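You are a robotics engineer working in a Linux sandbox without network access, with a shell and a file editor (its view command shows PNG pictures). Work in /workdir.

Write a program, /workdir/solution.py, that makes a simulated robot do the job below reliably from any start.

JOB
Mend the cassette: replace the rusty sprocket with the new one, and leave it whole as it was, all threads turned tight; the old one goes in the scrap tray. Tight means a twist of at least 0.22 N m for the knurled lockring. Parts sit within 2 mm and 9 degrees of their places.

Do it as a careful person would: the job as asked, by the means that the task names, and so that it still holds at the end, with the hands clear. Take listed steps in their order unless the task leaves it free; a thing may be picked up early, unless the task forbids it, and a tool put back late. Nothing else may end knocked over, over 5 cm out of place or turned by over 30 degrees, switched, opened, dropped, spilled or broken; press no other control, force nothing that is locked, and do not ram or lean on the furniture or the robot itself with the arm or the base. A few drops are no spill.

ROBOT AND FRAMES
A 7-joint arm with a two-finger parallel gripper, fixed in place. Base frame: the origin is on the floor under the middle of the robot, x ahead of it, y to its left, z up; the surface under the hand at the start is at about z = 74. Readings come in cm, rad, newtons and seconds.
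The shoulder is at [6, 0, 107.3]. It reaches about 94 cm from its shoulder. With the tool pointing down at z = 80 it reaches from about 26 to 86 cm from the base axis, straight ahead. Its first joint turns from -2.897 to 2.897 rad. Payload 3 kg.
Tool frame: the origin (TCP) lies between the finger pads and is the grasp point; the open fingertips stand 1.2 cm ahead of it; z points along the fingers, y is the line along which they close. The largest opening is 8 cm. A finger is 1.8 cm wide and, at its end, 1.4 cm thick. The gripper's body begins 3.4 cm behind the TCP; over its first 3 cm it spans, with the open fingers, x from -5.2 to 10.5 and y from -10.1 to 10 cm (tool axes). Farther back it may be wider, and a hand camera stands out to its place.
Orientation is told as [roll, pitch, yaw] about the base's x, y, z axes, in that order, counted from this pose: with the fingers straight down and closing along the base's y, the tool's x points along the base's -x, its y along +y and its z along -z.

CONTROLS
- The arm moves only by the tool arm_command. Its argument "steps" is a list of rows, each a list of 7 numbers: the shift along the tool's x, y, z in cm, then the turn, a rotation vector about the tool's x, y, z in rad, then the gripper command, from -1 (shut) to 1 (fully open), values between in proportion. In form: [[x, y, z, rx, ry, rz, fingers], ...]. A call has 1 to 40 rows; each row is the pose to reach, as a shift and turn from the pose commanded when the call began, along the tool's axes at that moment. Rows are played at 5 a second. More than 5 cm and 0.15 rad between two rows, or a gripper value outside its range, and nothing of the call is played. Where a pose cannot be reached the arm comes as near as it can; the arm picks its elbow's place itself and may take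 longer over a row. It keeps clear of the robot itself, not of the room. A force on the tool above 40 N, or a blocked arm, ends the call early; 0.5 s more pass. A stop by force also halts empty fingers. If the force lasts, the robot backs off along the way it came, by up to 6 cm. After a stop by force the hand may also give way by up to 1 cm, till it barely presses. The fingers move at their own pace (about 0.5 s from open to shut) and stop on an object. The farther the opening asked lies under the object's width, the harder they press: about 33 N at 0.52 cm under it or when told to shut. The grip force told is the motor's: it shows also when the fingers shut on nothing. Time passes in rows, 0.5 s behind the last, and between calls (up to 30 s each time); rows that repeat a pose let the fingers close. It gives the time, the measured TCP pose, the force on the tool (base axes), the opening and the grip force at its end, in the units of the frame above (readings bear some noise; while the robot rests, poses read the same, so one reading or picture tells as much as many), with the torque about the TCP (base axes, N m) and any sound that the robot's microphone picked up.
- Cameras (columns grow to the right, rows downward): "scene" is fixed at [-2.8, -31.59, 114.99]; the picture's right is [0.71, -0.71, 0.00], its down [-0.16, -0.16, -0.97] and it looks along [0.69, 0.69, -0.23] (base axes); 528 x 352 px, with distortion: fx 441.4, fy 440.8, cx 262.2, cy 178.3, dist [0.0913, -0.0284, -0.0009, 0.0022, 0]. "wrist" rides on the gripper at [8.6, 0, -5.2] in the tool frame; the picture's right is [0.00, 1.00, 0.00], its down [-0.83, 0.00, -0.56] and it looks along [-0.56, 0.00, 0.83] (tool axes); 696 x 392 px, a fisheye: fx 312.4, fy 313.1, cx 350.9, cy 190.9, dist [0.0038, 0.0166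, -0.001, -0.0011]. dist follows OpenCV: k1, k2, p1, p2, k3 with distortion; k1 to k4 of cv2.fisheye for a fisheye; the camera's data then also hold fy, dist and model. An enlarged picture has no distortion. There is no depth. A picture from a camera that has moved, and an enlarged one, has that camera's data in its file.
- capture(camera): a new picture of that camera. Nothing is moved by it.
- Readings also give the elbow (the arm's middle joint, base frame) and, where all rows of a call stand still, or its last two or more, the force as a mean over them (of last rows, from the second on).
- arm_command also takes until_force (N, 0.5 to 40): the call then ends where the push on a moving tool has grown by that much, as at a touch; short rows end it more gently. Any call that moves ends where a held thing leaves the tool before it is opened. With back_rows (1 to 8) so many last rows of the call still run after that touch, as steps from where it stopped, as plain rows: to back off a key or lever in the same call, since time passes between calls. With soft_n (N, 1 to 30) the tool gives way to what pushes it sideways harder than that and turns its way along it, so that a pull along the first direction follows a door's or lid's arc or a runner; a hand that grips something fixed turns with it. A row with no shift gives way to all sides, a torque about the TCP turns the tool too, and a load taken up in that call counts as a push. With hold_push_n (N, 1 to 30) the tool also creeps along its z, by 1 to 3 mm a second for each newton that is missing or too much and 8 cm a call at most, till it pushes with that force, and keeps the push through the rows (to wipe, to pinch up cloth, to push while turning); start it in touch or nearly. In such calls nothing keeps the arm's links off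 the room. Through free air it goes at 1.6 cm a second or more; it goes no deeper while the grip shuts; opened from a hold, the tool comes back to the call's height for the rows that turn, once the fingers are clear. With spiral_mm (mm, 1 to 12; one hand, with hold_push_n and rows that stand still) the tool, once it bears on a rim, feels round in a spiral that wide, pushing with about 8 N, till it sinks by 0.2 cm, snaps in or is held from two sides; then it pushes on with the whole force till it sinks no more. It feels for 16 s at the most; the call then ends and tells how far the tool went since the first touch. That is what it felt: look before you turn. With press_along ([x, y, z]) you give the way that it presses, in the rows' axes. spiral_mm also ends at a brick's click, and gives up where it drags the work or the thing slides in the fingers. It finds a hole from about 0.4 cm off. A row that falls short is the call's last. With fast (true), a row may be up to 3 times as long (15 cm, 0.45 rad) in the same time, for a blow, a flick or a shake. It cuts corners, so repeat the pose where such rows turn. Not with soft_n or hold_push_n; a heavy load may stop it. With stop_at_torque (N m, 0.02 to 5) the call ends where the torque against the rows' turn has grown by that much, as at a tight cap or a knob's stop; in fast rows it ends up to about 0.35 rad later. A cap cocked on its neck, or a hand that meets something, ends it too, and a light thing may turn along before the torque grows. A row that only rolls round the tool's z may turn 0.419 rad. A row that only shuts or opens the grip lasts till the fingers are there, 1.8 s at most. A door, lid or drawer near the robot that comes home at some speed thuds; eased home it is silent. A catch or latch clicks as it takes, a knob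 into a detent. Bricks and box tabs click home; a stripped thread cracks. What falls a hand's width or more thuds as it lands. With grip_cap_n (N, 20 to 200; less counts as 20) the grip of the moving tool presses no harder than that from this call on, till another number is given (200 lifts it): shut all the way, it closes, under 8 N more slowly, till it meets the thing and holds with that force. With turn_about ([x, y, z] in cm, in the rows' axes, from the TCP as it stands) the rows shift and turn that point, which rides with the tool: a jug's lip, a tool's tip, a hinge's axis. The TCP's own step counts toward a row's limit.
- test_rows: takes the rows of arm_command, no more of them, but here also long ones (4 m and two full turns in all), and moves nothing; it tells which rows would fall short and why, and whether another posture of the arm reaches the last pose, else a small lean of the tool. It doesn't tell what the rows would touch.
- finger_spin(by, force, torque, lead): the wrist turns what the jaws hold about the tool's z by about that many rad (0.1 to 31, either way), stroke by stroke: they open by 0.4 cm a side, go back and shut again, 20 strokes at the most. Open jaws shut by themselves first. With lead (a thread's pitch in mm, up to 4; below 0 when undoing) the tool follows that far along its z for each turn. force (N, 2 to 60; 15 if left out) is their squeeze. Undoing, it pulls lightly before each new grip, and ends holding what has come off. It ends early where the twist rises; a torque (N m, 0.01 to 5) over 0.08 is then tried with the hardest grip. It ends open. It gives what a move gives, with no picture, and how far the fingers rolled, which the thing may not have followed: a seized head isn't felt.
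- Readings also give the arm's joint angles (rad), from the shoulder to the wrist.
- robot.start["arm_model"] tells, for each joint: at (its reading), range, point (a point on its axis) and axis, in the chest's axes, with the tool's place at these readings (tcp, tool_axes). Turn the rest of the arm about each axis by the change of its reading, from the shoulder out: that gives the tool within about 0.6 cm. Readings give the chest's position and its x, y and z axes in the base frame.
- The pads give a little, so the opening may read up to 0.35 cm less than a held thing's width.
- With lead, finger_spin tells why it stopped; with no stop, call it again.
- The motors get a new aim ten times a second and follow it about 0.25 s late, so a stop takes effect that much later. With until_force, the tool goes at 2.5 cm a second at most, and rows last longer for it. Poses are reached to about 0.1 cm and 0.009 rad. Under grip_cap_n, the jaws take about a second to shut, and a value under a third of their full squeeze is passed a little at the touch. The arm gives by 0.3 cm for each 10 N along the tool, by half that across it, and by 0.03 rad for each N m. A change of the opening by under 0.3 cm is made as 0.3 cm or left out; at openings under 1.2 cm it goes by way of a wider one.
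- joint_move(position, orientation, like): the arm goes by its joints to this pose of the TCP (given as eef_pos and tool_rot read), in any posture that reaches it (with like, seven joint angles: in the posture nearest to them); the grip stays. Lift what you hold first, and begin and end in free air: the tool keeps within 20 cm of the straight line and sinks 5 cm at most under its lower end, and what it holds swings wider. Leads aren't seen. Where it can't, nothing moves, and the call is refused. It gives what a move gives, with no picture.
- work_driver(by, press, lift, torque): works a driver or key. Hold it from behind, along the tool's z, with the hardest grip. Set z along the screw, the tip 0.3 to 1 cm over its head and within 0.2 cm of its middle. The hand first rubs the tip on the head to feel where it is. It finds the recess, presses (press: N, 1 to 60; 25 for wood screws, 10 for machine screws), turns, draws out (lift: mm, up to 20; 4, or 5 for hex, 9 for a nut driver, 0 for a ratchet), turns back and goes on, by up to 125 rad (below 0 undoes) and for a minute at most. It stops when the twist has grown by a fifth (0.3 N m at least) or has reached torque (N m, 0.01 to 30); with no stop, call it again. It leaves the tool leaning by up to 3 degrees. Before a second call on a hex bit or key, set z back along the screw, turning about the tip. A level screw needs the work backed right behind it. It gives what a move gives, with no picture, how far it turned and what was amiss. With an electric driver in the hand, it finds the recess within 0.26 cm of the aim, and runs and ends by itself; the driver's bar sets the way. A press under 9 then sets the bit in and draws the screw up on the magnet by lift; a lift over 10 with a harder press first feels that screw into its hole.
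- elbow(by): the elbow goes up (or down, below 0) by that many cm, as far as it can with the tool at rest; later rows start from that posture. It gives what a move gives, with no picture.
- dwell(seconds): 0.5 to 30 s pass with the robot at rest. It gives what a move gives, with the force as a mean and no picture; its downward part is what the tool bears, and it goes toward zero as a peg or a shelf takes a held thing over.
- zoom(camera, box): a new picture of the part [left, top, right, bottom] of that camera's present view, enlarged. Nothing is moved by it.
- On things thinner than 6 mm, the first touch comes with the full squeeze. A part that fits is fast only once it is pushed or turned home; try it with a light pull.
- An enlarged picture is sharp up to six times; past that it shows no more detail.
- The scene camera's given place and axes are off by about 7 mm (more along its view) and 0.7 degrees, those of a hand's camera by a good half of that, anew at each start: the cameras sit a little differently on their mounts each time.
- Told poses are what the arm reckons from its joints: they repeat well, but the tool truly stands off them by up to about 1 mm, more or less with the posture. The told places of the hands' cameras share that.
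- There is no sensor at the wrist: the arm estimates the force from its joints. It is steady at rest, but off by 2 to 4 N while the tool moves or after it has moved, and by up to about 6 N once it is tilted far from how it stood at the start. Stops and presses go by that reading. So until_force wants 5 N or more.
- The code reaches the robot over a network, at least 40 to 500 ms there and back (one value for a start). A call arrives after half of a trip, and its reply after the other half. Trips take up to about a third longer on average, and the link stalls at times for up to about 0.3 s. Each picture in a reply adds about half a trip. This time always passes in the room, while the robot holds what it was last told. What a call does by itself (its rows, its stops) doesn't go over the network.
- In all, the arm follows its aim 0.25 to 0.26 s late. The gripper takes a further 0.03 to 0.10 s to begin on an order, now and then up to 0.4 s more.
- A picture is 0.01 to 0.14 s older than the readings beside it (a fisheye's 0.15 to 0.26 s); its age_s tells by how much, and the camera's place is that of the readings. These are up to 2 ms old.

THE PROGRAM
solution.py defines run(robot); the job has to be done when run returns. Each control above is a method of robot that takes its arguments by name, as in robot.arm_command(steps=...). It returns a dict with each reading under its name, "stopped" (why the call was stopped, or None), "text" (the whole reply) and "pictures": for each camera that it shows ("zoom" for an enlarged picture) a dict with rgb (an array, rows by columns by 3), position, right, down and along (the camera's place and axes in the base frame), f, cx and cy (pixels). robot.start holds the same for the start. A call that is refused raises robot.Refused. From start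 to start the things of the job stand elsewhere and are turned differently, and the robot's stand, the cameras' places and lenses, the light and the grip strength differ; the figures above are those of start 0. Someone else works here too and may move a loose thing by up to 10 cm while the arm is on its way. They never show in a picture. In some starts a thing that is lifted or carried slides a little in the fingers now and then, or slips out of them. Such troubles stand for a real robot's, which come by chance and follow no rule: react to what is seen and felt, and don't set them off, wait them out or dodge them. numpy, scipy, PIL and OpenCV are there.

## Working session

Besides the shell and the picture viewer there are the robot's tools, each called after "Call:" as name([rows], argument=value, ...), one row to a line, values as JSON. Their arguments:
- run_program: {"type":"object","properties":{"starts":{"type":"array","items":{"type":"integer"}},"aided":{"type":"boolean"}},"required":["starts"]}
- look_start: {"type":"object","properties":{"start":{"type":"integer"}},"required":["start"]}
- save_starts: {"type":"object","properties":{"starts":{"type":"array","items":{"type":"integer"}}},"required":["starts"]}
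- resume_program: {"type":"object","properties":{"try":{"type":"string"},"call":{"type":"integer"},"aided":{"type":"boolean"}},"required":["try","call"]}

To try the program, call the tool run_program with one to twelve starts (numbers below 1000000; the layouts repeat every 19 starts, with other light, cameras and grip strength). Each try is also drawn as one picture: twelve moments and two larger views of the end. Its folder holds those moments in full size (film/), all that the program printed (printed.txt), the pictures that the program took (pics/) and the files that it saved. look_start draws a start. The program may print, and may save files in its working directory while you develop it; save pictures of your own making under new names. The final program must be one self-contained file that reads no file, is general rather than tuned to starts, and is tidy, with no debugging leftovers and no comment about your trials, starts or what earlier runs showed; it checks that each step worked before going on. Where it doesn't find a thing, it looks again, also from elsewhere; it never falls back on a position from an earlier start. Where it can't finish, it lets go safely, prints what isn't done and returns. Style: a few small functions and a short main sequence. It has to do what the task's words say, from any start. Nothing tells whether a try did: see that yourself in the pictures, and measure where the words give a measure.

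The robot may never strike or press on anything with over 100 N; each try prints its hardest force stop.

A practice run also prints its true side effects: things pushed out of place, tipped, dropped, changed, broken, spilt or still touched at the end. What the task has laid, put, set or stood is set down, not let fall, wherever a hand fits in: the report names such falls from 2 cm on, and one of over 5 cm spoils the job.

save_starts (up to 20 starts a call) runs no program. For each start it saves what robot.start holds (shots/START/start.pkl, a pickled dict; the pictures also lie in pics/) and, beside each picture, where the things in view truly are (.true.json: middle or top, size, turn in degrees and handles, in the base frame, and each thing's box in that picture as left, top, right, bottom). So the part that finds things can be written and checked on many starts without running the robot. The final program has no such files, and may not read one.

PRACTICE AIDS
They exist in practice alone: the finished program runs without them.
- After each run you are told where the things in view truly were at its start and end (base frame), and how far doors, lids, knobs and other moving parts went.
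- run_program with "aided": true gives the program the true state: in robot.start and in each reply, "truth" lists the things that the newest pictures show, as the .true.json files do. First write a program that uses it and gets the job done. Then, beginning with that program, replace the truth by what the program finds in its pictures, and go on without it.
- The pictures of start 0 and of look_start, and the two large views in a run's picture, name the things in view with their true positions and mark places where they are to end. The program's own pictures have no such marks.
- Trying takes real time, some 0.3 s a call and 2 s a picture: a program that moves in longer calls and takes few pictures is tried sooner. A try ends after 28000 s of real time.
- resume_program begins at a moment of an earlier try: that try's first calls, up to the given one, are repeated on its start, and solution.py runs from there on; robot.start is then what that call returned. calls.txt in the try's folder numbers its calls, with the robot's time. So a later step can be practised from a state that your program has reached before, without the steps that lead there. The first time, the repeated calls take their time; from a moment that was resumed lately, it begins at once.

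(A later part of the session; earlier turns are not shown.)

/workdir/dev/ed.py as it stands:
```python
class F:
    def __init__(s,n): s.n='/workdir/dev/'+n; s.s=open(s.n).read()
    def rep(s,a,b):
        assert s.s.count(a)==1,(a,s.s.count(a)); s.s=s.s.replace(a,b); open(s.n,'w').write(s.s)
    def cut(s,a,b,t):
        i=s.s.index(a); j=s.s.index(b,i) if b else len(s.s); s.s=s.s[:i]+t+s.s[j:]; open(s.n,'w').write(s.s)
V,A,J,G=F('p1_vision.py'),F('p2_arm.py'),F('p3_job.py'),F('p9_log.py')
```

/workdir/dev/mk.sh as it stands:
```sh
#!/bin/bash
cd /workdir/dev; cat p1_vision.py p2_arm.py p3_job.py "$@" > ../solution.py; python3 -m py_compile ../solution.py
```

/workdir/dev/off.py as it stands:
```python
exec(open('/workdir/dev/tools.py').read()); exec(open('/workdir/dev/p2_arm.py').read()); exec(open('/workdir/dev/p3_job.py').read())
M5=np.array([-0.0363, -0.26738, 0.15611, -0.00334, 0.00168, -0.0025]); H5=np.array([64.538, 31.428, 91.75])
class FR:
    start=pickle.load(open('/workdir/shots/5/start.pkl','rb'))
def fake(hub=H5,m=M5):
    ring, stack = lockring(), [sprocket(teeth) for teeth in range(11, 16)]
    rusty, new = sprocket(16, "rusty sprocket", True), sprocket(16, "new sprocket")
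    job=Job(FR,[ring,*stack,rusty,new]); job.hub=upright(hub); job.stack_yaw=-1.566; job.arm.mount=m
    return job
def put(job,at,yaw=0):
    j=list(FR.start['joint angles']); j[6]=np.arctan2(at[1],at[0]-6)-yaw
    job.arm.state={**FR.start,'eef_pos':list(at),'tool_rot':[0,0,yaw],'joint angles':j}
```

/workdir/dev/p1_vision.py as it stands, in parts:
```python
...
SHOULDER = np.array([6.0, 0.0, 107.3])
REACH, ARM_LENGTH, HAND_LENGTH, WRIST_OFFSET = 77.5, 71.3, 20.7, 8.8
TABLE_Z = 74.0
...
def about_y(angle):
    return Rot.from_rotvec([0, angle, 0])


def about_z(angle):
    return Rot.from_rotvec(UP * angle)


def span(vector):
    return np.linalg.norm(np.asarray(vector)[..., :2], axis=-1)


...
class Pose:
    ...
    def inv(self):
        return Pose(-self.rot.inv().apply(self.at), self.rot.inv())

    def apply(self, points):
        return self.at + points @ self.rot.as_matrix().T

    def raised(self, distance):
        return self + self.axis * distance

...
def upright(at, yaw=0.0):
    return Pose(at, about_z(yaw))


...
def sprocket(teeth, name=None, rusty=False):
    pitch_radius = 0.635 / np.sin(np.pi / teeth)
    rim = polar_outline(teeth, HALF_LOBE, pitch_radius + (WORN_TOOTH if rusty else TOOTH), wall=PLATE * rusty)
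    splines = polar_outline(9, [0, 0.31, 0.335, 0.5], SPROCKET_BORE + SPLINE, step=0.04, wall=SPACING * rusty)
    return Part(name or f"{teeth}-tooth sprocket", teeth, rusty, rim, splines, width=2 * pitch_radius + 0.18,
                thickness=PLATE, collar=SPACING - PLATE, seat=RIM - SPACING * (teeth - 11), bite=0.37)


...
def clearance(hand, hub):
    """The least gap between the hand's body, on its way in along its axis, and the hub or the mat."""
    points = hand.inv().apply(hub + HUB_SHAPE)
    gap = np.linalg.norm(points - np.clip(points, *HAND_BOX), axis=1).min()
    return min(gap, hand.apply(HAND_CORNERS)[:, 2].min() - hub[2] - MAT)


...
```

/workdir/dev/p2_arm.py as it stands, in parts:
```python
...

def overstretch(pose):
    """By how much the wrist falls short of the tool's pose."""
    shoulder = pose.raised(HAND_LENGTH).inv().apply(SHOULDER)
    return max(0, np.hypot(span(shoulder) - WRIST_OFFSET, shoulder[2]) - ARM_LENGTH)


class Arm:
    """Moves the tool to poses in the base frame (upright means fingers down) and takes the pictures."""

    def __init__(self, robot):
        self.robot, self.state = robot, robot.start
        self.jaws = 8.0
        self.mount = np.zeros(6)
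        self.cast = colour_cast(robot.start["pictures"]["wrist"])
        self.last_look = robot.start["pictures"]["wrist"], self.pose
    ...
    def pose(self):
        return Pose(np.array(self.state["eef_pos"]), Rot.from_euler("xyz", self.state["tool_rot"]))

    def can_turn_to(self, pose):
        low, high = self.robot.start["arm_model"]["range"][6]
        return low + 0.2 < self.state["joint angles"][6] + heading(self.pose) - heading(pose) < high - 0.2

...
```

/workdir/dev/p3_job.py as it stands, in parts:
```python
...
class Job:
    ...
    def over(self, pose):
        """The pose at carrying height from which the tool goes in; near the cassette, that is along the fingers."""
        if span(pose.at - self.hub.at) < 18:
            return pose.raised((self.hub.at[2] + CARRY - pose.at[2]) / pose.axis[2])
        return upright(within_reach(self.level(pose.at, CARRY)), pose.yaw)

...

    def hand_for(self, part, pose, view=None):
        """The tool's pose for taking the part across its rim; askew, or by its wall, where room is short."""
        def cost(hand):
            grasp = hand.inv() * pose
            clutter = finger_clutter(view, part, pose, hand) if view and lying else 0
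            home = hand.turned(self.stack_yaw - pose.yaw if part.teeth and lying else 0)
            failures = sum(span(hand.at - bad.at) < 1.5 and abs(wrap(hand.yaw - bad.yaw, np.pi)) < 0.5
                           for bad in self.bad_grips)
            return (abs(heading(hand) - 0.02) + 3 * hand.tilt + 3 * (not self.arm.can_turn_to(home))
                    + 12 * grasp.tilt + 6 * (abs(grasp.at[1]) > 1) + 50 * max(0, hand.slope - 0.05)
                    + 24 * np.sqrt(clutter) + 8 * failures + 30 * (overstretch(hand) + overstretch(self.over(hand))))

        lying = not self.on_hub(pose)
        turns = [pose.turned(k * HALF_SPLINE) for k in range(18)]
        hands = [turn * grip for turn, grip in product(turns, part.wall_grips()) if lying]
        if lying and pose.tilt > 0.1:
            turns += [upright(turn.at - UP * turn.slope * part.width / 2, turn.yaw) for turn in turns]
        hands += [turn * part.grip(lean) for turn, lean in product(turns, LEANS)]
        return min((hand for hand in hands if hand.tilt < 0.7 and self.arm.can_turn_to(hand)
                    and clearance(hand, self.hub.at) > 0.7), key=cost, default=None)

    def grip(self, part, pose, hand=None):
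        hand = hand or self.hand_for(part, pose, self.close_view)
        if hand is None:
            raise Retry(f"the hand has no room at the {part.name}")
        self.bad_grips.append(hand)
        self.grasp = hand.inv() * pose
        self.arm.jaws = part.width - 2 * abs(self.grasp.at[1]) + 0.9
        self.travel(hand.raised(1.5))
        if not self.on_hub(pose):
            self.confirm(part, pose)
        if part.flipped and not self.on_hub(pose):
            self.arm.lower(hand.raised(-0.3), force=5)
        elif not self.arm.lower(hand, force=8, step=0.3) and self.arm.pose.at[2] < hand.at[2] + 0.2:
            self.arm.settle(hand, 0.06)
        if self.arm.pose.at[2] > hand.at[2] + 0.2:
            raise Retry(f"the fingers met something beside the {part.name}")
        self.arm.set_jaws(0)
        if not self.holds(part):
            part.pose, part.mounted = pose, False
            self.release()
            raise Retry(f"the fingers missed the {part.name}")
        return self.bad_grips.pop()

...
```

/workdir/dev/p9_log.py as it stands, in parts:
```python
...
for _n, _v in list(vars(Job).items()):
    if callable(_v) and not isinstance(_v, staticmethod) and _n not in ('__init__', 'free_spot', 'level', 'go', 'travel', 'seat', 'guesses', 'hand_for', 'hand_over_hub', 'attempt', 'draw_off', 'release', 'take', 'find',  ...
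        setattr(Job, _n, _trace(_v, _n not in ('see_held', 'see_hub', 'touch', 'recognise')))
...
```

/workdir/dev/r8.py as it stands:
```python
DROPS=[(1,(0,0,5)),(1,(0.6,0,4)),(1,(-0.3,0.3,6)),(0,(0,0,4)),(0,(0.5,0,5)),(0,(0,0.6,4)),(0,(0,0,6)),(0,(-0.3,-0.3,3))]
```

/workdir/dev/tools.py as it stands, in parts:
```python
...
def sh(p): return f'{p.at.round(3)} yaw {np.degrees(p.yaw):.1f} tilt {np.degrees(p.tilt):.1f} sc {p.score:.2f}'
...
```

```bash
cd /workdir/dev; cat > t24.py <<'E'
exec(open('off.py').read())
h=np.array([64.6,31.4,91.75]); job=fake(h); put(job,h+[0,0,7],0); part=sprocket(15)
w=np.arctan2(5.3,4.5); p=Pose(h+[4.6,5.4,-14.8],about_z(w)*about_y(.45)*about_z(-w-1.5)); hand=job.hand_for(part,p)
print(sh(hand),[round(float(overstretch(hand.raised(d))),1) for d in (0,5,10,15,20)])
for r in (6,7,8,9,10):
    o=[]
    for d in range(-90,91,30):
        p=upright(h+about_z(.49+np.radians(d)).apply([r,0,-15.5]),-1.5); hand=job.hand_for(part,p)
        o.append('  none ' if not hand else f'{overstretch(hand):.1f}/{overstretch(hand.raised(10)):.1f}/{overstretch(job.over(hand)):.1f}')
    print(r,*o)
E
python3 t24.py
```

```text
[69.434 37.075 77.697] yaw -147.6 tilt 25.8 sc 0.00 [3.1, 4.9, 6.9, 9.2, 11.8]
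6   none    none    none    none    none    none    none 
7 0.0/0.0/0.0 0.0/0.0/0.0 0.0/1.8/5.6 1.5/4.5/8.5 2.6/6.5/11.5 0.0/0.0/0.0 0.0/0.0/0.0
8 0.0/0.0/0.0 0.0/0.0/0.0 0.0/0.6/3.5 0.4/2.5/5.5 1.5/4.6/8.6 0.0/0.0/0.0 0.0/0.0/0.0
9 0.0/0.0/0.0 0.0/0.0/0.0 0.0/0.0/1.2 0.0/0.8/3.0 0.5/2.7/5.8 0.0/0.0/0.0 0.0/0.0/0.0
10 0.0/0.0/0.0 0.0/0.0/0.0 0.0/0.0/0.0 0.0/0.0/0.5 0.0/0.7/3.0 0.0/0.0/0.0 0.0/0.0/0.0
```

```bash
cd /workdir/dev; cat > /tmp/e.py <<'E'
import sys; sys.path.insert(0,'/workdir/dev')
from ed import *
V.rep("71.3, 20.7, 8.8","71.5, 20.7, 8.8")
A.cut("def overstretch(pose):","class Arm:",'''def reachable(pose):
    shoulder = pose.raised(HAND_LENGTH).inv().apply(SHOULDER)
    return np.hypot(span(shoulder) - WRIST_OFFSET, shoulder[2]) < ARM_LENGTH


''')
J.rep(" + 30 * (overstretch(hand) + overstretch(self.over(hand))))",")")
J.cut("        return min((hand for hand in hands if hand.tilt < 0.7","    def grip(self",'''        return min(filter(self.has_room, hands), key=cost, default=None)

''')
J.rep('''    def hand_for(self, part''','''    def has_room(self, hand):
        return (hand.tilt < 0.7 and self.arm.can_turn_to(hand) and reachable(hand) and reachable(self.over(hand))
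                and clearance(hand, self.hub.at) > 0.7)

    def hand_for(self, part''')
G.rep("'viewpoints')","'viewpoints', 'has_room')")
E
python3 /tmp/e.py; ./mk.sh r2.py r7.py r8.py p9_log.py
```

```text
(no output)
```

Call:
resume_program(try="036_start3002", call=217, aided=true)

```text
start 3002: the program ran to its end; ended at 2263 s after 414 calls; force stops 0; side effects: none; picture: runs/044_start3002/film.png
truly, at the start (base frame, cm): new sprocket middle [70.6, 14.4, 76.4], turned -90.0 degrees; fifteen tooth sprocket middle [64.6, 31.4, 88.9], turned -90.0 degrees; fourteen tooth sprocket middle [64.6, 31.4, 89.4], turned -90.0 degrees; thirteen tooth sprocket middle [64.6, 31.4, 89.8], turned -90.0 degrees; twelve tooth sprocket middle [64.6, 31.4, 90.3], turned -90.0 degrees; eleven tooth sprocket middle [64.6, 31.4, 90.8], turned -90.0 degrees; knurled lockring middle [64.6, 31.4, 91.2], turned -90.0 degrees; rusty sprocket middle [64.6, 31.4, 88.4], turned -90.0 degrees; scrap tray top [57.6, 7.4, 75.8], turned 90.0 degrees; rear hub in its axle vice middle [64.6, 31.4, 83.7], turned -90.0 degrees
truly, at the end (base frame, cm): new sprocket middle [64.6, 31.5, 88.4], turned -91.0 degrees; fifteen tooth sprocket middle [59.4, 18.8, 75.6], turned 70.0 degrees; fourteen tooth sprocket middle [52.5, 48.9, 75.6], turned -100.0 degrees; thirteen tooth sprocket middle [52.0, 40.5, 75.6], turned -102.0 degrees; twelve tooth sprocket middle [51.9, 32.5, 75.6], turned -99.0 degrees; eleven tooth sprocket middle [64.6, 31.5, 88.9], turned -12.0 degrees; knurled lockring middle [51.4, 18.0, 76.0], turned 90.0 degrees; rusty sprocket middle [57.8, 7.4, 76.0], turned -100.0 degrees; scrap tray top [57.6, 7.4, 75.8], turned 90.0 degrees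; rear hub in its axle vice middle [64.6, 31.4, 83.7], turned -90.0 degrees; cassette work board middle [64.6, 31.4, 75.1], turned -90.0 degrees; cassette leaflet middle [92.4, 30.7, 87.3], turned -91.0 degrees; scrap tray middle [57.6, 7.4, 76.8], turned -90.0 degrees
get, 15-tooth sprocket: the 15-tooth sprocket does not sit well in the fingers
get, 11-tooth sprocket: the 11-tooth sprocket does not sit well in the fingers
get, 11-tooth sprocket: the 11-tooth sprocket does not sit well in the fingers
get, 11-tooth sprocket: stopped in row 4: the held thing left the tool; the commanded pose is now the measured one
get, 11-tooth sprocket: stopped in row 7: the held thing left the tool; the commanded pose is now the measured one
get, 11-tooth sprocket: the 11-to [414, 2262.9]
```

```bash
cd /workdir/dev; cp old5/solution_036.py ../solution.py; grep -E 'RES|!!' ../runs/044_start3002/log.txt | cut -c1-130; grep -c 'passed its limit' ../runs/044_start3002/log.txt
```

```text
  85  951.5  !! Retry in see_held: the 15-tooth sprocket does not sit well in the fingers
 106  997.6 RES 15 ([-0.2, -1.3, -1.0], 48) True calls 3-105 619s then ([-0.1, 0.1, 6.0], 5)
 129 1047.0 RES 11 ([-12.9, -6.4, -16.2], 0) True calls 116-128 24s then ([-0.1, 0.1, 5.8], 0)
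 146 1077.9 RES 11 ([-0.2, 0.3, -1.0], 28) True calls 135-145 29s then ([-0.1, 0.1, 6.0], 0)
 250 1570.0  !! Retry in see_held: the 11-tooth sprocket does not sit well in the fingers
 271 1624.4 RES 11 ([2.5, 0.1, -1.8], 53) True calls 152-270 723s then ([-0.1, 0.0, 5.8], 1)
 388 2196.0  !! Retry in see_held: the 11-tooth sprocket does not sit well in the fingers
 389 2198.3   !! Retry in park: stopped in row 4: the held thing left the tool; the commanded pose is now the measured one
 411 2260.2  !! Retry in turn_over: the 11-tooth sprocket does not come off the hub
 414 2262.9 RES 11 ([-0.4, 0.7, -1.2], 48) False calls 277-413 847s then ([-0.1, 0.1, -2.8], 0)
0
```

```bash
cd /workdir; ls; ls dev; cmp solution.py dev/old5/solution_036.py && echo same; wc -l dev/p1_vision.py dev/p2_arm.py dev/p3_job.py; ls runs | tail -20
```

```text
__pycache__
all_scene.png
all_wrist.png
dev
pics
runs
shots
solution.py
start0
v1.png
v2.png
base.py
c1.py
c2.py
c3.py
data.py
e1.py
e2.py
e3.py
e4.py
e5.py
e6.py
ed.py
gr.py
lg.sh
mk.sh
mont.py
mount10.npy
mount3.npy
mount7.npy
off.py
old1
old2
old3
old4
old5
ortho.py
p1_vision.py
p2_arm.py
p3_job.py
p9_log.py
r1.py
r2.py
r3.py
r4.py
r5.py
r6.py
r7.py
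r8.py
rg.sh
t1.py
t10.py
t11.py
t12.py
t13.py
t14.py
t15.py
t16.py
t17.py
t18.py
t19.py
t2.py
t20.py
t21.py
t22.py
t23.py
t24.py
t25.py
t3.py
t4.py
t5.py
t6.py
t7.py
t8.py
t9.py
tools.py
vis0.py
same
  463 dev/p1_vision.py
  104 dev/p2_arm.py
  468 dev/p3_job.py
 1035 total
036_start10642
036_start2001
036_start21799
036_start3002
036_start32808
036_start4017
036_start43933
036_start5123
036_start6250
036_start7311
036_start8464
036_start9587
037_start3002
038_start3002
039_start3002
040_start3002
041_start3002
042_start3002
043_start3002
044_start3002
```

```bash
cd /workdir/dev; cat rg.sh; cat mk.sh; cat p3_job.py
```

```text
#!/bin/bash
awk -v a=$2 -v b=$3 '$1+0>=a && $1+0<=b' /workdir/runs/$1/log.txt | sed 's/stops so far: [0-9]*, the hardest at [0-9]* N *|* *//; s/stopped in row \([0-9]*\): the force on the tool changed by as much as was asked/TOUCH\1/; s/-tooth sprocket/T/; s/until_force/uf/; s/  */ /g; s/^ *\([0-9]*\) [0-9.]*/\1/; s/\[-\?0\.0\(0[0-9]\)\?, -\?0\.0\(0[0-9]\)\?, /[/; s/, /,/g' | cut -c1-${4:-130}
#!/bin/bash
cd /workdir/dev; cat p1_vision.py p2_arm.py p3_job.py "$@" > ../solution.py; python3 -m py_compile ../solution.py
# ---------------------------------------------------------------- the job

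CARRY, INSPECT = 4.0, 7.0     # heights of the tool over the lockring's place
GAP = 0.25                    # between a lined-up part and the freehub's rim
TWIST = 0.4                   # N m
STATIONS = np.array([[-12, 0, CARRY], [-8, -24, CARRY], [-10, 22, CARRY], [-30, 0, CARRY]])
FAR_SIDE = [upright(np.array([4, side, INSPECT]), 3.0) for side in (6, -6)]
BEFORE_TRAY = np.array([-8.0, 0, 0])
LEANS = np.radians([0, 5, 10, 15, 20, 25, 30, 40, 50, -10, -20, -30, -40, -50])
LEANING = Pose(np.array([2.0, 0, 0]), about_y(0.8))
ATTEMPTS = 12


class Job:
    def __init__(self, robot, parts):
        self.arm, self.parts = Arm(robot), parts
        self.hub = None           # the top of the tight lockring, turned like the axle's nut
        self.stack_yaw = None     # how the sprockets are turned on the hub
        self.grasp = None         # the held part's pose in the tool's axes
        self.bad_grips = []       # tool poses at which a grip has failed
        self.close_view = None    # the newest picture of a lying part

    def level(self, point, height):
        return point * FLAT + UP * (self.hub.at[2] + height)

    def seat(self, part):
        return upright(self.level(self.hub.at, part.seat), self.stack_yaw if part.teeth else 0)

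    def on_hub(self, pose):
        return span(pose.at - self.hub.at) < 3 and pose.at[2] > self.hub.at[2] - 5

    def holds(self, part):
        return self.grasp is not None and self.arm.holds(part.width - 2 * abs(self.grasp.at[1]))

    def go(self, goal, **options):
        if not self.arm.move(goal, **options):
            raise Retry(self.arm.state["stopped"] or "the hand did not get where it was sent")

    def over(self, pose):
        """The pose at carrying height from which the tool goes in; near the cassette, that is along the fingers."""
        if span(pose.at - self.hub.at) < 18:
            return pose.raised((self.hub.at[2] + CARRY - pose.at[2]) / pose.axis[2])
        return upright(within_reach(self.level(pose.at, CARRY)), pose.yaw)

    def travel(self, goal):
        """Draw back to a height that clears the cassette, cross over and go in carefully."""
        here, low = self.arm.pose, self.hub.at[2] + CARRY - 2.5
        change = goal.inv() * here
        if span(change.at) > 0.5 or change.rot.magnitude() > 0.05:
            for end in (here, goal):
                if end.at[2] < low:
                    self.go(self.over(end))
        if goal.at[2] < low:
            self.go(goal, step=0.5, rest=2, until_force=12)
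        else:
            self.go(goal, rest=2)

    def touch(self, expected, opening):
        """The height at which the fingertips, going down near the expected pose, meet something."""
        start = expected + UP * (FINGERTIP + 0.7)
        self.go(start, step=1)
        self.arm.set_jaws(opening)
        if not self.arm.lower(start + UP * -1.8, force=5, step=0.08):
            raise Retry("the fingertips met nothing")
        height = self.arm.pose.at[2] - FINGERTIP
        self.go(Pose(self.level(start.at, CARRY), start.rot), step=1)
        return height

    # -- measuring the hub

    def find_hub(self):
        arm = self.arm
        views = (View(picture) for picture in reversed(arm.robot.start["pictures"].values()))
        middle = next((m for m in map(spot_lockring, views) if m is not None), None)
        for bearing in (0.5, 0, -0.5, 1):
            if middle is None:
                self.go(upright(SHOULDER + about_z(bearing).apply([45, 0, 12]), bearing), rest=2)
                middle = spot_lockring(arm.look())
        if middle is not None:
            self.go(upright(middle + [-8, 0, 16]), rest=2)
            middle = spot_lockring(arm.look())
        if middle is None:
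            raise Retry("the lockring is not in sight")
        self.hub = upright(middle)

    def measure_hub(self, ring):
        """Look at the lockring from all round and touch it: that gives its place and the camera's."""
        self.find_hub()
        views, poses = [], []
        for *offset, yaw in ((-2, 0, 11, 0), (-5, 6, 7, 0), (0, -6, 7, 0), (0, 0, 9, 1.4),
                             (0, 0, 9, 2.8), (0, 0, 3, 2.8), (0, 0, 3, 1.4), (0, 0, 3, 0)):
            self.go(upright(self.hub.at + offset, yaw), rest=2)
            views.append(self.arm.look_at(self.hub.at, 3.5))
            poses.append(locate(views[-1], ring, self.hub, 2.5, (0, -0.5, 0.5, -1, 1)))
            self.hub.at = self.level(poses[0].at, 0)
        top = self.touch(upright(mount_from(views, poses, self.hub.at[2])[1]), opening=2.0)
        self.arm.mount, self.hub.at, misfit = mount_from(views, poses, top)
        if misfit > 0.03:
            raise Retry("the views of the lockring disagree")

    def see_hub(self):
        """Measure the open hub again, since the vice has some play in its cleats."""
        view = self.arm.look_at(self.level(self.hub.at, RIM), 2.6)
        fits = [refine(view, FREEHUB, self.hub.turned(0.21 * k), free=(1, 1, 0, 0, 0, 1)) for k in range(-2, 3)]
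        pose = max(fits, key=lambda p: p.score)
        if pose.score > 0.45:
            self.hub = pose
        return pose

    def read_splines(self, top_sprocket):
        pose = self.see_lying(top_sprocket, upright(self.level(self.hub.at, top_sprocket.seat)))
        if pose is None:
            raise Retry("the top sprocket is not in sight")
        self.stack_yaw = pose.yaw

    # -- finding parts

    def viewpoints(self, part, guess):
        """Facing a part that leans; else close by it, then with the camera right above it."""
        if guess.tilt > 0.6:
            facing = heading(upright(guess.at, np.arctan2(-guess.axis[1], -guess.axis[0])))
            return [upright(within_reach(self.level(guess.at, INSPECT)), np.clip(facing, -0.9, 3.5))]
        hand = self.hand_for(part, guess)
        above = [upright(within_reach(self.level(guess.at + about_z(yaw).apply([7, 0, 0]), INSPECT)), yaw)
                 for yaw in (0, 2.2)]
        return [hand.raised(6.5), *above] if hand else above

    def see_lying(self, part, guess):
        """Look for the part near the guess. Gives its pose or None."""
        for viewpoint in self.viewpoints(part, guess):
            self.travel(viewpoint)
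            self.close_view = self.arm.look_at(guess.at, part.width / 2 + 4.5)
            pose = recognise(self.close_view, part, guess)
            if pose:
                return pose
        return None

    def look_alikes(self, part):
        """Whatever looks like the part from one station after the other."""
        others = [other for other in self.parts if other is not part and not other.mounted and other.pose]
        known = [other.pose.at for other in others if other.teeth == part.teeth]
        for least in (0.48, 0.3, 0.24):
            for station in [*map(upright, STATIONS), *FAR_SIDE]:
                self.travel(upright(within_reach(self.hub.at + station.at), station.yaw))
                view, ahead = self.arm.look(), self.hub.at + station.apply([10, 0, 0])
                planes = [upright(self.level(ahead, floor + part.height), self.stack_yaw or 0)
                          for floor in (VICE, RAILS, MAT, TABLE)]
                best = ranked(match(view, part.outline, part.teeth, plane, 24, 0.1, known) for plane in planes)[0]
                if best.score > least and span(best.at - SHOULDER) < REACH + 3:
                    known.append(best.at)
                    yield best
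            known += [other.pose.at for other in others]

    def guesses(self, part):
        """Where the part may be: as it was left, elsewhere on the table, on the hub, or leaning on something."""
        hub_top = upright(self.level(self.hub.at, part.seat / 2), self.stack_yaw or 0)
        if part.pose:
            yield part.pose
        yield from self.look_alikes(part)
        yield hub_top
        for place, way in product(filter(None, (hub_top, part.pose)), np.arange(6) * TURN / 6):
            yield (upright(place.at, way) * LEANING).turned(place.yaw - way)

    def find(self, part):
        for guess in self.guesses(part):
            pose = self.see_lying(part, guess)
            if pose:
                part.pose = pose
                return pose
        raise Retry(f"the {part.name} is not in sight")

    def confirm(self, part, pose):
        view = self.arm.look_at(pose.at, part.width / 2 + 1)
        if match(view, part.outline, 0, pose, 0.2).score < 0.3:
            raise Retry(f"the {part.name} is no longer where it was seen")

    def find_tray(self):
        """Stop in front of the scrap tray. Gives the middle of its floor, with y along its long side."""
        for aim in self.hub.at + STATIONS[[1, 0, 2, 3]]:
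            for _ in range(3):
                self.travel(upright(within_reach(self.level(aim + BEFORE_TRAY, INSPECT))))
                tray = spot_tray(self.arm.look(), self.hub.at)
                if tray is None:
                    break
                if tray.score and span(tray.at - aim) < 2:
                    return upright(tray.at + UP * TRAY_FLOOR, wrap(tray.yaw - np.pi / 2 - 0.8, np.pi) + 0.8)
                aim = tray.at
        raise Retry("the scrap tray is not in sight")

    def see_held(self, part):
        """Measure how the part sits in the fingers now; it has to be level, centred and face up."""
        guess = self.arm.pose * self.grasp
        pose = recognise(self.arm.look_at(guess.at, part.width / 2 + 1), part, guess)
        if pose and self.holds(part):
            self.grasp = self.arm.pose.inv() * pose
            if self.grasp.tilt < 0.15 and span(self.grasp.at) < 1 and not part.flipped:
                return self.grasp
        raise Retry(f"the {part.name} does not sit well in the fingers")

    # -- handling parts

    def has_room(self, hand):
        return (hand.tilt < 0.7 and self.arm.can_turn_to(hand) and reachable(hand) and reachable(self.over(hand))
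                and clearance(hand, self.hub.at) > 0.7)

    def hand_for(self, part, pose, view=None):
        """The tool's pose for taking the part across its rim; askew, or by its wall, where room is short."""
        def cost(hand):
            grasp = hand.inv() * pose
            clutter = finger_clutter(view, part, pose, hand) if view and lying else 0
            home = hand.turned(self.stack_yaw - pose.yaw if part.teeth and lying else 0)
            failures = sum(span(hand.at - bad.at) < 1.5 and abs(wrap(hand.yaw - bad.yaw, np.pi)) < 0.5
                           for bad in self.bad_grips)
            return (abs(heading(hand) - 0.02) + 3 * hand.tilt + 3 * (not self.arm.can_turn_to(home))
                    + 12 * grasp.tilt + 6 * (abs(grasp.at[1]) > 1) + 50 * max(0, hand.slope - 0.05)
                    + 24 * np.sqrt(clutter) + 8 * failures)

        lying = not self.on_hub(pose)
        turns = [pose.turned(k * HALF_SPLINE) for k in range(18)]
        hands = [turn * grip for turn, grip in product(turns, part.wall_grips()) if lying]
        if lying and pose.tilt > 0.1:
            turns += [upright(turn.at - UP * turn.slope * part.width / 2, turn.yaw) for turn in turns]
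        hands += [turn * part.grip(lean) for turn, lean in product(turns, LEANS)]
        return min(filter(self.has_room, hands), key=cost, default=None)

    def grip(self, part, pose, hand=None):
        hand = hand or self.hand_for(part, pose, self.close_view)
        if hand is None:
            raise Retry(f"the hand has no room at the {part.name}")
        self.bad_grips.append(hand)
        self.grasp = hand.inv() * pose
        self.arm.jaws = part.width - 2 * abs(self.grasp.at[1]) + 0.9
        self.travel(hand.raised(1.5))
        if not self.on_hub(pose):
            self.confirm(part, pose)
        if part.flipped and not self.on_hub(pose):
            self.arm.lower(hand.raised(-0.3), force=5)
        elif not self.arm.lower(hand, force=8, step=0.3) and self.arm.pose.at[2] < hand.at[2] + 0.2:
            self.arm.settle(hand, 0.06)
        if self.arm.pose.at[2] > hand.at[2] + 0.2:
            raise Retry(f"the fingers met something beside the {part.name}")
        self.arm.set_jaws(0)
        if not self.holds(part):
            part.pose, part.mounted = pose, False
            self.release()
            raise Retry(f"the fingers missed the {part.name}")
        return self.bad_grips.pop()

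    def take(self, part, face_up=False):
        """Take the part off the hub or up from where it lies."""
        if part.mounted:
            self.travel(upright(self.level(self.hub.at, INSPECT)))
            if part.teeth:
                self.see_hub()
        pose = self.seat(part) if part.mounted else self.find(part)
        if part.flipped and face_up:
            pose = self.turn_over(part)
        hand = self.grip(part, pose)
        if part.teeth and np.linalg.norm(pose.at - self.seat(part).at) < 0.25:
            self.lift_alone(part)
        elif not part.teeth and not part.flipped and span(hand.at - self.hub.at) < 0.3:
            self.unscrew(part, hand.at)
        part.mounted = False
        if not self.draw_off():
            raise Retry(f"the {part.name} does not come off the hub")

    def lift_alone(self, part):
        """Lift the sprocket a little along the splines. If the next one clings to it, put both back."""
        hand = self.arm.pose
        for below in (other for other in self.parts if other.mounted and other.teeth == part.teeth + 1):
            self.go(hand.raised(0.6), step=0.25, rest=2, until_force=25)
            view = self.arm.look_at(self.seat(part).at, below.width / 2 + 1)
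            stayed, risen = (near_side_match(view, below, self.seat(below).raised(lift)) for lift in (0, 0.6))
            if risen > max(stayed, 0.2):
                self.arm.lower(hand)
                raise Retry(f"the {below.name} comes along with it")

    def unscrew(self, ring, grip_point):
        for _ in range(6):
            self.arm.spin(-10)
            if self.holds(ring):
                return
            if self.arm.jaws == 0 or self.arm.lower(upright(grip_point, self.arm.pose.yaw), force=10):
                break
        raise Retry("the lockring does not come off")

    def draw_off(self):
        """Rise slowly as long as the hand is down on the hub. True once it is clear."""
        here = self.arm.pose
        clear = Pose(self.level(here.at, 2 + 3 * np.sin((here * self.grasp).tilt)), here.rot)
        if self.on_hub(here) and here.at[2] < clear.at[2] - 0.2:
            return self.arm.move(clear, step=0.25, until_force=25)
        return True

    def release(self):
        self.arm.set_jaws(self.arm.state["opening"] + 0.7 * (self.arm.jaws == 0))
        self.arm.move(self.arm.pose.raised(3), step=1)

    def set_down(self, part, place, wall=0.0):
        """Bring the held part in, low over any wall, lower it till it bears on the place, and let go."""
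        hand = place + (UP * part.height - place.rot.apply(self.grasp.at))
        near = hand.raised(1 + part.width / 2 * np.sin(self.grasp.tilt))
        if wall:
            self.travel(near.raised(wall) + BEFORE_TRAY)
            self.go(near.raised(wall), step=1)
        self.travel(near)
        if not self.arm.lower(hand.raised(-0.8), force=5):
            raise Retry(f"nothing bears the {part.name}")
        part.pose = upright(place.at + UP * part.height, (hand * self.grasp).yaw)
        self.release()

    def turn_over(self, part):
        """On the bare table, stand the part on its edge and drag it till it tips over. Gives its new pose."""
        self.take(part)
        self.set_down(part, self.bare_table())
        pose = self.find(part)
        if not part.flipped:
            return pose
        pose = upright(pose.at, np.pi / 2 + wrap(pose.yaw - np.pi / 2, HALF_SPLINE))
        hand = self.grip(part, pose, pose * part.grip(-0.82))
        on_edge = Pose(pose.at, pose.rot * about_y(-1.39)) * self.grasp.inv()
        for lifted in (hand, on_edge):
            self.go(lifted + UP * (part.width / 2 + 0.8), step=1)
        self.arm.lower(on_edge + UP * (part.width / 2 - 1.5), force=5)
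        self.arm.drag(pose.rot.apply([-1.7, 0, 0]))
        part.pose = pose * upright(np.array([-3, 0, 0]))
        self.release()
        return self.find(part)

    def bare_table(self):
        station = self.hub.at + STATIONS[3]
        for side in (0, 15, -15):
            self.travel(upright(station + [0, side, 0], np.pi / 2))
            place = spot_bare_table(self.arm.look(), self.level(self.arm.pose.at, TABLE))
            if place is not None:
                return upright(place, np.pi / 2)
        raise Retry("there is no free place on the table")

    def free_spot(self, part, near, radius, yaws):
        """Look at the mat from over a point. Gives the free place there that is nearest to the robot, or None."""
        self.travel(upright(self.level(near, CARRY), yaws[0]))
        view = self.arm.look()
        for yaw in yaws:
            places = spot_free_mat(view, part, yaw, self.hub.at)
            places = places[span(places - near) < radius]
            for place in places[np.argsort(span(places - SHOULDER))]:
                if clearance(upright(place + UP * FINGERTIP, yaw), self.hub.at) > 2:
                    return upright(place, yaw)
        return None

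    def park(self, part):
        for station in self.hub.at + STATIONS:
            place = self.free_spot(part, within_reach(station), 20, (0, np.pi / 2))
            place = place and self.free_spot(part, place.at, 3, (place.yaw,))
            if place:
                return self.set_down(part, place)
        return self.set_down(part, self.bare_table())

    def empty_hand(self, part):
        """After a mishap: lay the part down if it is still held, else note where it went and draw back."""
        if self.holds(part) and not part.mounted and self.draw_off():
            return self.park(part)
        here = self.arm.pose
        if self.arm.jaws == 0 and not (part.mounted and self.holds(part)):
            height = part.seat / 2 if self.on_hub(here) else MAT + part.height
            part.pose, part.mounted = upright(self.level(here.at, height), (here * self.grasp).yaw), False
        return self.release()

    def withdraw(self):
        """Let go of anything still held, once it bears on something, and raise the hand."""
        if self.arm.jaws == 0 and self.arm.state["opening"] > 0.3:
            self.arm.lower(self.arm.pose + UP * -25, force=8, step=0.5)
        self.release()
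        self.arm.move(self.arm.pose + UP * 5)

    # -- the steps

    def lay_aside(self, part):
        self.take(part)
        self.park(part)

    def in_tray(self, part):
        guess = self.find_tray() + UP * part.height
        self.travel(self.over(guess))
        return recognise(self.arm.look_at(guess.at, 7), part, guess) is not None

    def scrap(self, part):
        if part.mounted or not self.in_tray(part):
            self.take(part)
            self.set_down(part, self.find_tray(), wall=TRAY_HEIGHT - TRAY_FLOOR)
            if not self.in_tray(part):
                raise Retry(f"the {part.name} is not in the tray")

    def hand_over_hub(self, part):
        """The tool's pose that holds the part just over the rim, as near to its old turn as the wrist allows."""
        yaw = self.stack_yaw if part.teeth else (self.arm.pose * self.grasp).yaw
        goal = upright(self.level(self.hub.at, RIM + GAP + part.height), yaw)
        hands = [goal.turned(2 * HALF_SPLINE * k) * self.grasp.inv() for k in (0, 1, -1, 2, -2)]
        return next(filter(self.arm.can_turn_to, hands), hands[0])

    def line_up(self, part):
        self.travel(upright(self.level(self.hub.at, INSPECT), self.hand_over_hub(part).yaw))
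        self.see_hub()
        self.see_held(part)
        self.go(self.hand_over_hub(part), step=1, rest=2)
        self.see_held(part)
        hand = self.hand_over_hub(part)
        self.arm.settle(hand, 0.035)
        return hand

    def slide_on(self, part):
        self.take(part, face_up=True)
        hand = self.line_up(part)
        seated = hand + UP * (part.seat - part.height - RIM - GAP)
        for radius in (0, 0.08, 0.12, 0.16):
            if radius:
                self.arm.wiggle(radius, 0.04)
            self.arm.lower(Pose(self.arm.pose.at * FLAT + UP * (seated.at[2] - 0.4), hand.rot))
            if not self.holds(part):
                raise Retry(f"the {part.name} has left the fingers")
            if self.arm.pose.at[2] < seated.at[2] + 0.2:
                return self.press_home(part, hand.yaw)
        raise Retry(f"the {part.name} does not slide on")

    def press_home(self, part, yaw):
        self.arm.set_jaws(part.width + 0.5)
        part.pose = self.seat(part)
        if abs(self.touch(upright(part.pose.at, yaw), opening=4.1) - part.pose.at[2]) > 0.15:
            raise Retry(f"the {part.name} is not in its seat")
        part.mounted = True

    def screw_on(self, ring):
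        self.take(ring, face_up=True)
        if not self.arm.lower(self.line_up(ring) + UP * -1.0) or not self.holds(ring):
            raise Retry("the lockring does not meet its thread")
        ring.mounted = True
        if not any("torque" in self.arm.spin(30, torque=TWIST) for _ in range(4)):
            raise Retry("the lockring does not get tight")
        if abs(self.touch(upright(self.hub.at, self.arm.pose.yaw), opening=2.0) - self.hub.at[2]) > 0.15:
            raise Retry("the lockring is not down in its seat")

    def attempt(self, step, part):
        """Do the step, afresh after each mishap. True if it got done."""
        for attempt in range(ATTEMPTS + 1):
            try:
                if attempt:
                    self.empty_hand(part)
                if attempt < ATTEMPTS:
                    step(part)
                    return True
            except (Retry, self.arm.robot.Refused) as mishap:
                print(f"{step.__name__}, {part.name}: {mishap}")
        return False


def run(robot):
    ring, stack = lockring(), [sprocket(teeth) for teeth in range(11, 16)]
    rusty, new = sprocket(16, "rusty sprocket", rusty=True), sprocket(16, "new sprocket")
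    new.mounted = False
    job = Job(robot, [ring, *stack, rusty, new])
    steps = [(job.measure_hub, ring), (job.lay_aside, ring), (job.read_splines, stack[0]),
             *[(job.lay_aside, part) for part in stack], (job.scrap, rusty),
             *[(job.slide_on, part) for part in [new, *reversed(stack)]], (job.screw_on, ring), (job.scrap, rusty)]
    while steps and job.attempt(*steps[0]):
        steps.pop(0)
    job.withdraw()
    for step, part in steps:
        print(f"Not done: {step.__name__}, {part.name}")
```

```bash
cd /workdir/dev; ./rg.sh 044_start3002 380 420 170
```

```text
380 . 5 [62.51,35.91,95.75] [-0.091,-0.672,-0.988] F[-0.5,0.4,2.6] Tz0.2 op5.58 g0.0 
381 . 11 {'uf': 12} [63.64,33.64,92.66] [-0.091,-0.67,-0.988] F[-0.8,1.3,2.4] Tz0.13 op5.58 g0.1 
382 . 6 {'uf': 8} [63.96,32.7,91.39] [-0.091,-0.67,-0.988] F[-0.7,0.6,2.6] Tz0.05 op5.58 g0.0 
383 . 1 [63.97,32.67,91.49] [-0.093,-0.679,-0.997] F[-1.1,0.6,1.9] Tz0.13 op5.58 g0.0 
384 . 1 [64.0,32.81,91.48] [-0.091,-0.67,-0.988] F[-1.0,0.5,1.9] Tz0.15 op5.58 g0.1 
385 . 2 [63.96,32.8,91.47] [-0.093,-0.67,-0.988] F[-0.9,0.6,1.8] Tz0.19 op4.54 g35.1 
385 grip -> <[63.98,32.75,91.45] y-56.7 t38.8 s0.00>
386 . 19 {'uf': 25} [64.0,32.82,96.0] [-0.093,-0.67,-0.988] F[-0.3,0.4,0.6] Tz0.04 op4.54 g34.6 
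387 . 7 [64.63,31.4,98.78] [-0.984] F[-1.7,0.7,-0.4] Tz0.12 op4.54 g34.8 
388 # eleven tooth sprocket ([64.7,31.4,97.6],3.0,9)
388 locate -> <[64.72,31.37,97.88] y3.1 t9.5 s0.72> 11- like 0.85
388 locate -> <[64.74,31.34,97.85] y3.1 t9.6 s0.72> 11- flipped like 0.51
388 recognise -> <[64.72,31.37,97.88] y3.1 t9.5 s0.72>
388 !! Retry in see_held: the 11T does not sit well in the fingers
388 empty_hand 11T
388 park 11T
389 . 10 [59.42,31.35,97.43] [-0.557] F[-0.3,-0.5,-0.1] Tz-0.02 op0.0 g25.2 heard: thud | stopped in row 4: the held thing left the tool
389 !! Retry in park: stopped in row 4: the held thing left the tool; the commanded pose is now the measured one
389 empty_hand 11T
390 . 2 [59.41,31.38,97.42] [-0.557] F[-0.4,-0.2,-0.2] Tz0.06 op0.79 g0.1 
391 . 4 [59.41,31.38,100.47] [-0.557] F[0.2,-0.8,-0.2] Tz0.12 op0.79 g0.0 
391 see_lying 11T <[59.42,31.35,75.88] y27.6 t0.0 s0.00>
392 . 6 [66.44,31.36,98.71] [-0.003] F[-1.4,0.2,0.1] Tz0.13 op0.79 g0.0 
393 # eleven tooth sprocket ([58.6,29.3,76.4],-7.0,23)
393 locate -> <[58.6,29.24,76.57] y-7.1 t23.5 s0.85> 11- like 0.94
393 locate -> <[58.59,29.25,76.69] y61.0 t23.7 s1.00> 11- flipped like 0.52
393 recognise -> <[58.6,29.24,76.57] y-7.1 t23.5 s0.85>
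393 grip 11T <[58.6,29.24,76.57] y-7.1 t23.5 s0.85>
394 . 6 [50.28,29.19,95.78] [-0.101,-0.398,0.256] F[0.1,0.1,0.3] Tz0.3 op5.58 g0.0 
395 . 40 {'uf': 12} [57.65,29.29,78.65] [-0.103,-0.396,0.257] F[-0.4,-0.5,0.1] Tz0.17 op5.58 g0.0 
396 match -> <[58.73,29.22,76.62] y-7.1 t23.5 s0.71>
397 . 5 {'uf': 8} [58.31,29.27,77.34] [-0.103,-0.396,0.257] F[-5.0,-0.2,4.6] Tz0.18 op5.58 g0.1 
398 . 2 [58.32,29.23,77.35] [-0.101,-0.405,0.255] F[-0.7,-0.6,0.3] Tz0.21 op4.54 g35.0 
398 grip -> <[58.27,29.24,77.33] y14.6 t23.5 s0.00>
399 . 7 [50.17,29.2,95.8] [-0.1,-0.403,0.255] F[0.3,-0.3,-1.0] Tz0.25 op4.54 g35.6 
400 . 7 [64.7,31.45,98.73] [0.251] F[-0.1,1.1,1.2] Tz0.23 op0.0 g21.9 stopped in row 7: the held thing left the tool
400 empty_hand 11T
401 . 2 [64.7,31.45,98.73] [0.251] F[-0.1,1.1,1.2] Tz0.22 op0.79 g0.1 
402 . 4 [64.65,31.45,101.72] [0.251] F[-0.1,0.0,-0.5] Tz0.11 op0.79 g0.0 
402 see_lying 11T <[64.7,31.45,91.4] y-5.6 t0.0 s0.00>
403 . 5 [64.77,31.44,98.74] [-0.094] F[-0.3,0.0,0.8] Tz0.14 op0.79 g0.1 
404 # eleven tooth sprocket ([64.6,31.4,88.9],-9.0,0)
404 locate -> <[63.78,30.86,88.88] y-160.1 t7.7 s0.38> 11- like 0.41
404 locate -> <[63.54,31.85,89.53] y-165.2 t12.3 s0.38> 11- like 0.38
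404 locate -> <[64.7,31.37,89.11] y-9.6 t5.1 s0.57> 11- flipped like 0.53
404 locate -> <[64.5,32.51,88.51] y-18.4 t20.2 s0.44> 11- flipped like 0.39
404 recognise -> <[64.7,31.37,89.11] y-9.6 t5.1 s0.57>
404 turn_over 11T
404 see_lying 11T <[64.7,31.37,89.11] y-9.6 t5.1 s0.57>
405 . 5 [63.98,31.4,96.62] [-0.024,-0.087,0.181] F[-0.1,0.1,0.1] Tz0.17 op0.79 g0.1 
406 locate -> <[64.74,31.41,88.89] y-14.1 t34.9 s0.44> 11- like 0.44
406 locate -> <[65.23,31.56,88.19] y-13.1 t30.7 s0.44> 11- like 0.42
406 locate -> <[64.68,31.36,89.16] y-9.3 t0.0 s0.56> 11- flipped like 0.51
406 locate -> <[64.68,31.36,89.16] y-9.3 t0.0 s0.56> 11- flipped like 0.51
406 recognise -> <[64.68,31.36,89.16] y-9.3 t0.0 s0.56>
406 grip 11T <[64.68,31.36,89.16] y-9.3 t0.0 s0.56>
407 . 1 [64.69,31.36,95.72] [0.188] F[-0.4,0.1,1.1] Tz0.15 op5.54 g0.1 
408 . 11 {'uf': 12} [64.71,31.45,91.69] [0.189] F[0.0,0.6,0.7] Tz0.24 op5.54 g0.0 
409 . 5 {'uf': 8} [64.69,31.33,90.23] [0.181] F[-0.8,0.2,0.5] Tz0.21 op5.54 g0.2 
410 . 2 [64.69,31.33,90.24] [0.181] F[-0.8,0.3,0.5] Tz0.2 op4.54 g34.9 
410 grip -> <[64.68,31.36,90.21] y10.7 t0.0 s0.00>
411 . 15 {'uf': 25} [64.67,31.35,90.5] [0.181] F[-1.1,-0.5,-0.1] Tz0.12 op3.49 g34.9 stopped in row 3: the held thing left the tool
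411 !! Retry in turn_over: the 11T does not come off the hub
411 empty_hand 11T
412 . 2 [64.67,31.35,90.5] [0.181] F[-0.7,-0.3,0.3] Tz0.12 op4.19 g0.1 
413 . 4 [64.63,31.37,93.54] [0.181] F[-1.1,-0.5,-0.2] Tz0.08 op4.19 g0.1 
414 # new sprocket ([64.6,31.5,88.4],-91.0,0)
414 # eleven tooth sprocket ([64.6,31.5,88.9],-12.0,0)
414 RES 11 ([-0.4,0.7,-1.2],48) False calls 277-413 847s then ([-0.1,0.1,-2.8],0)
```

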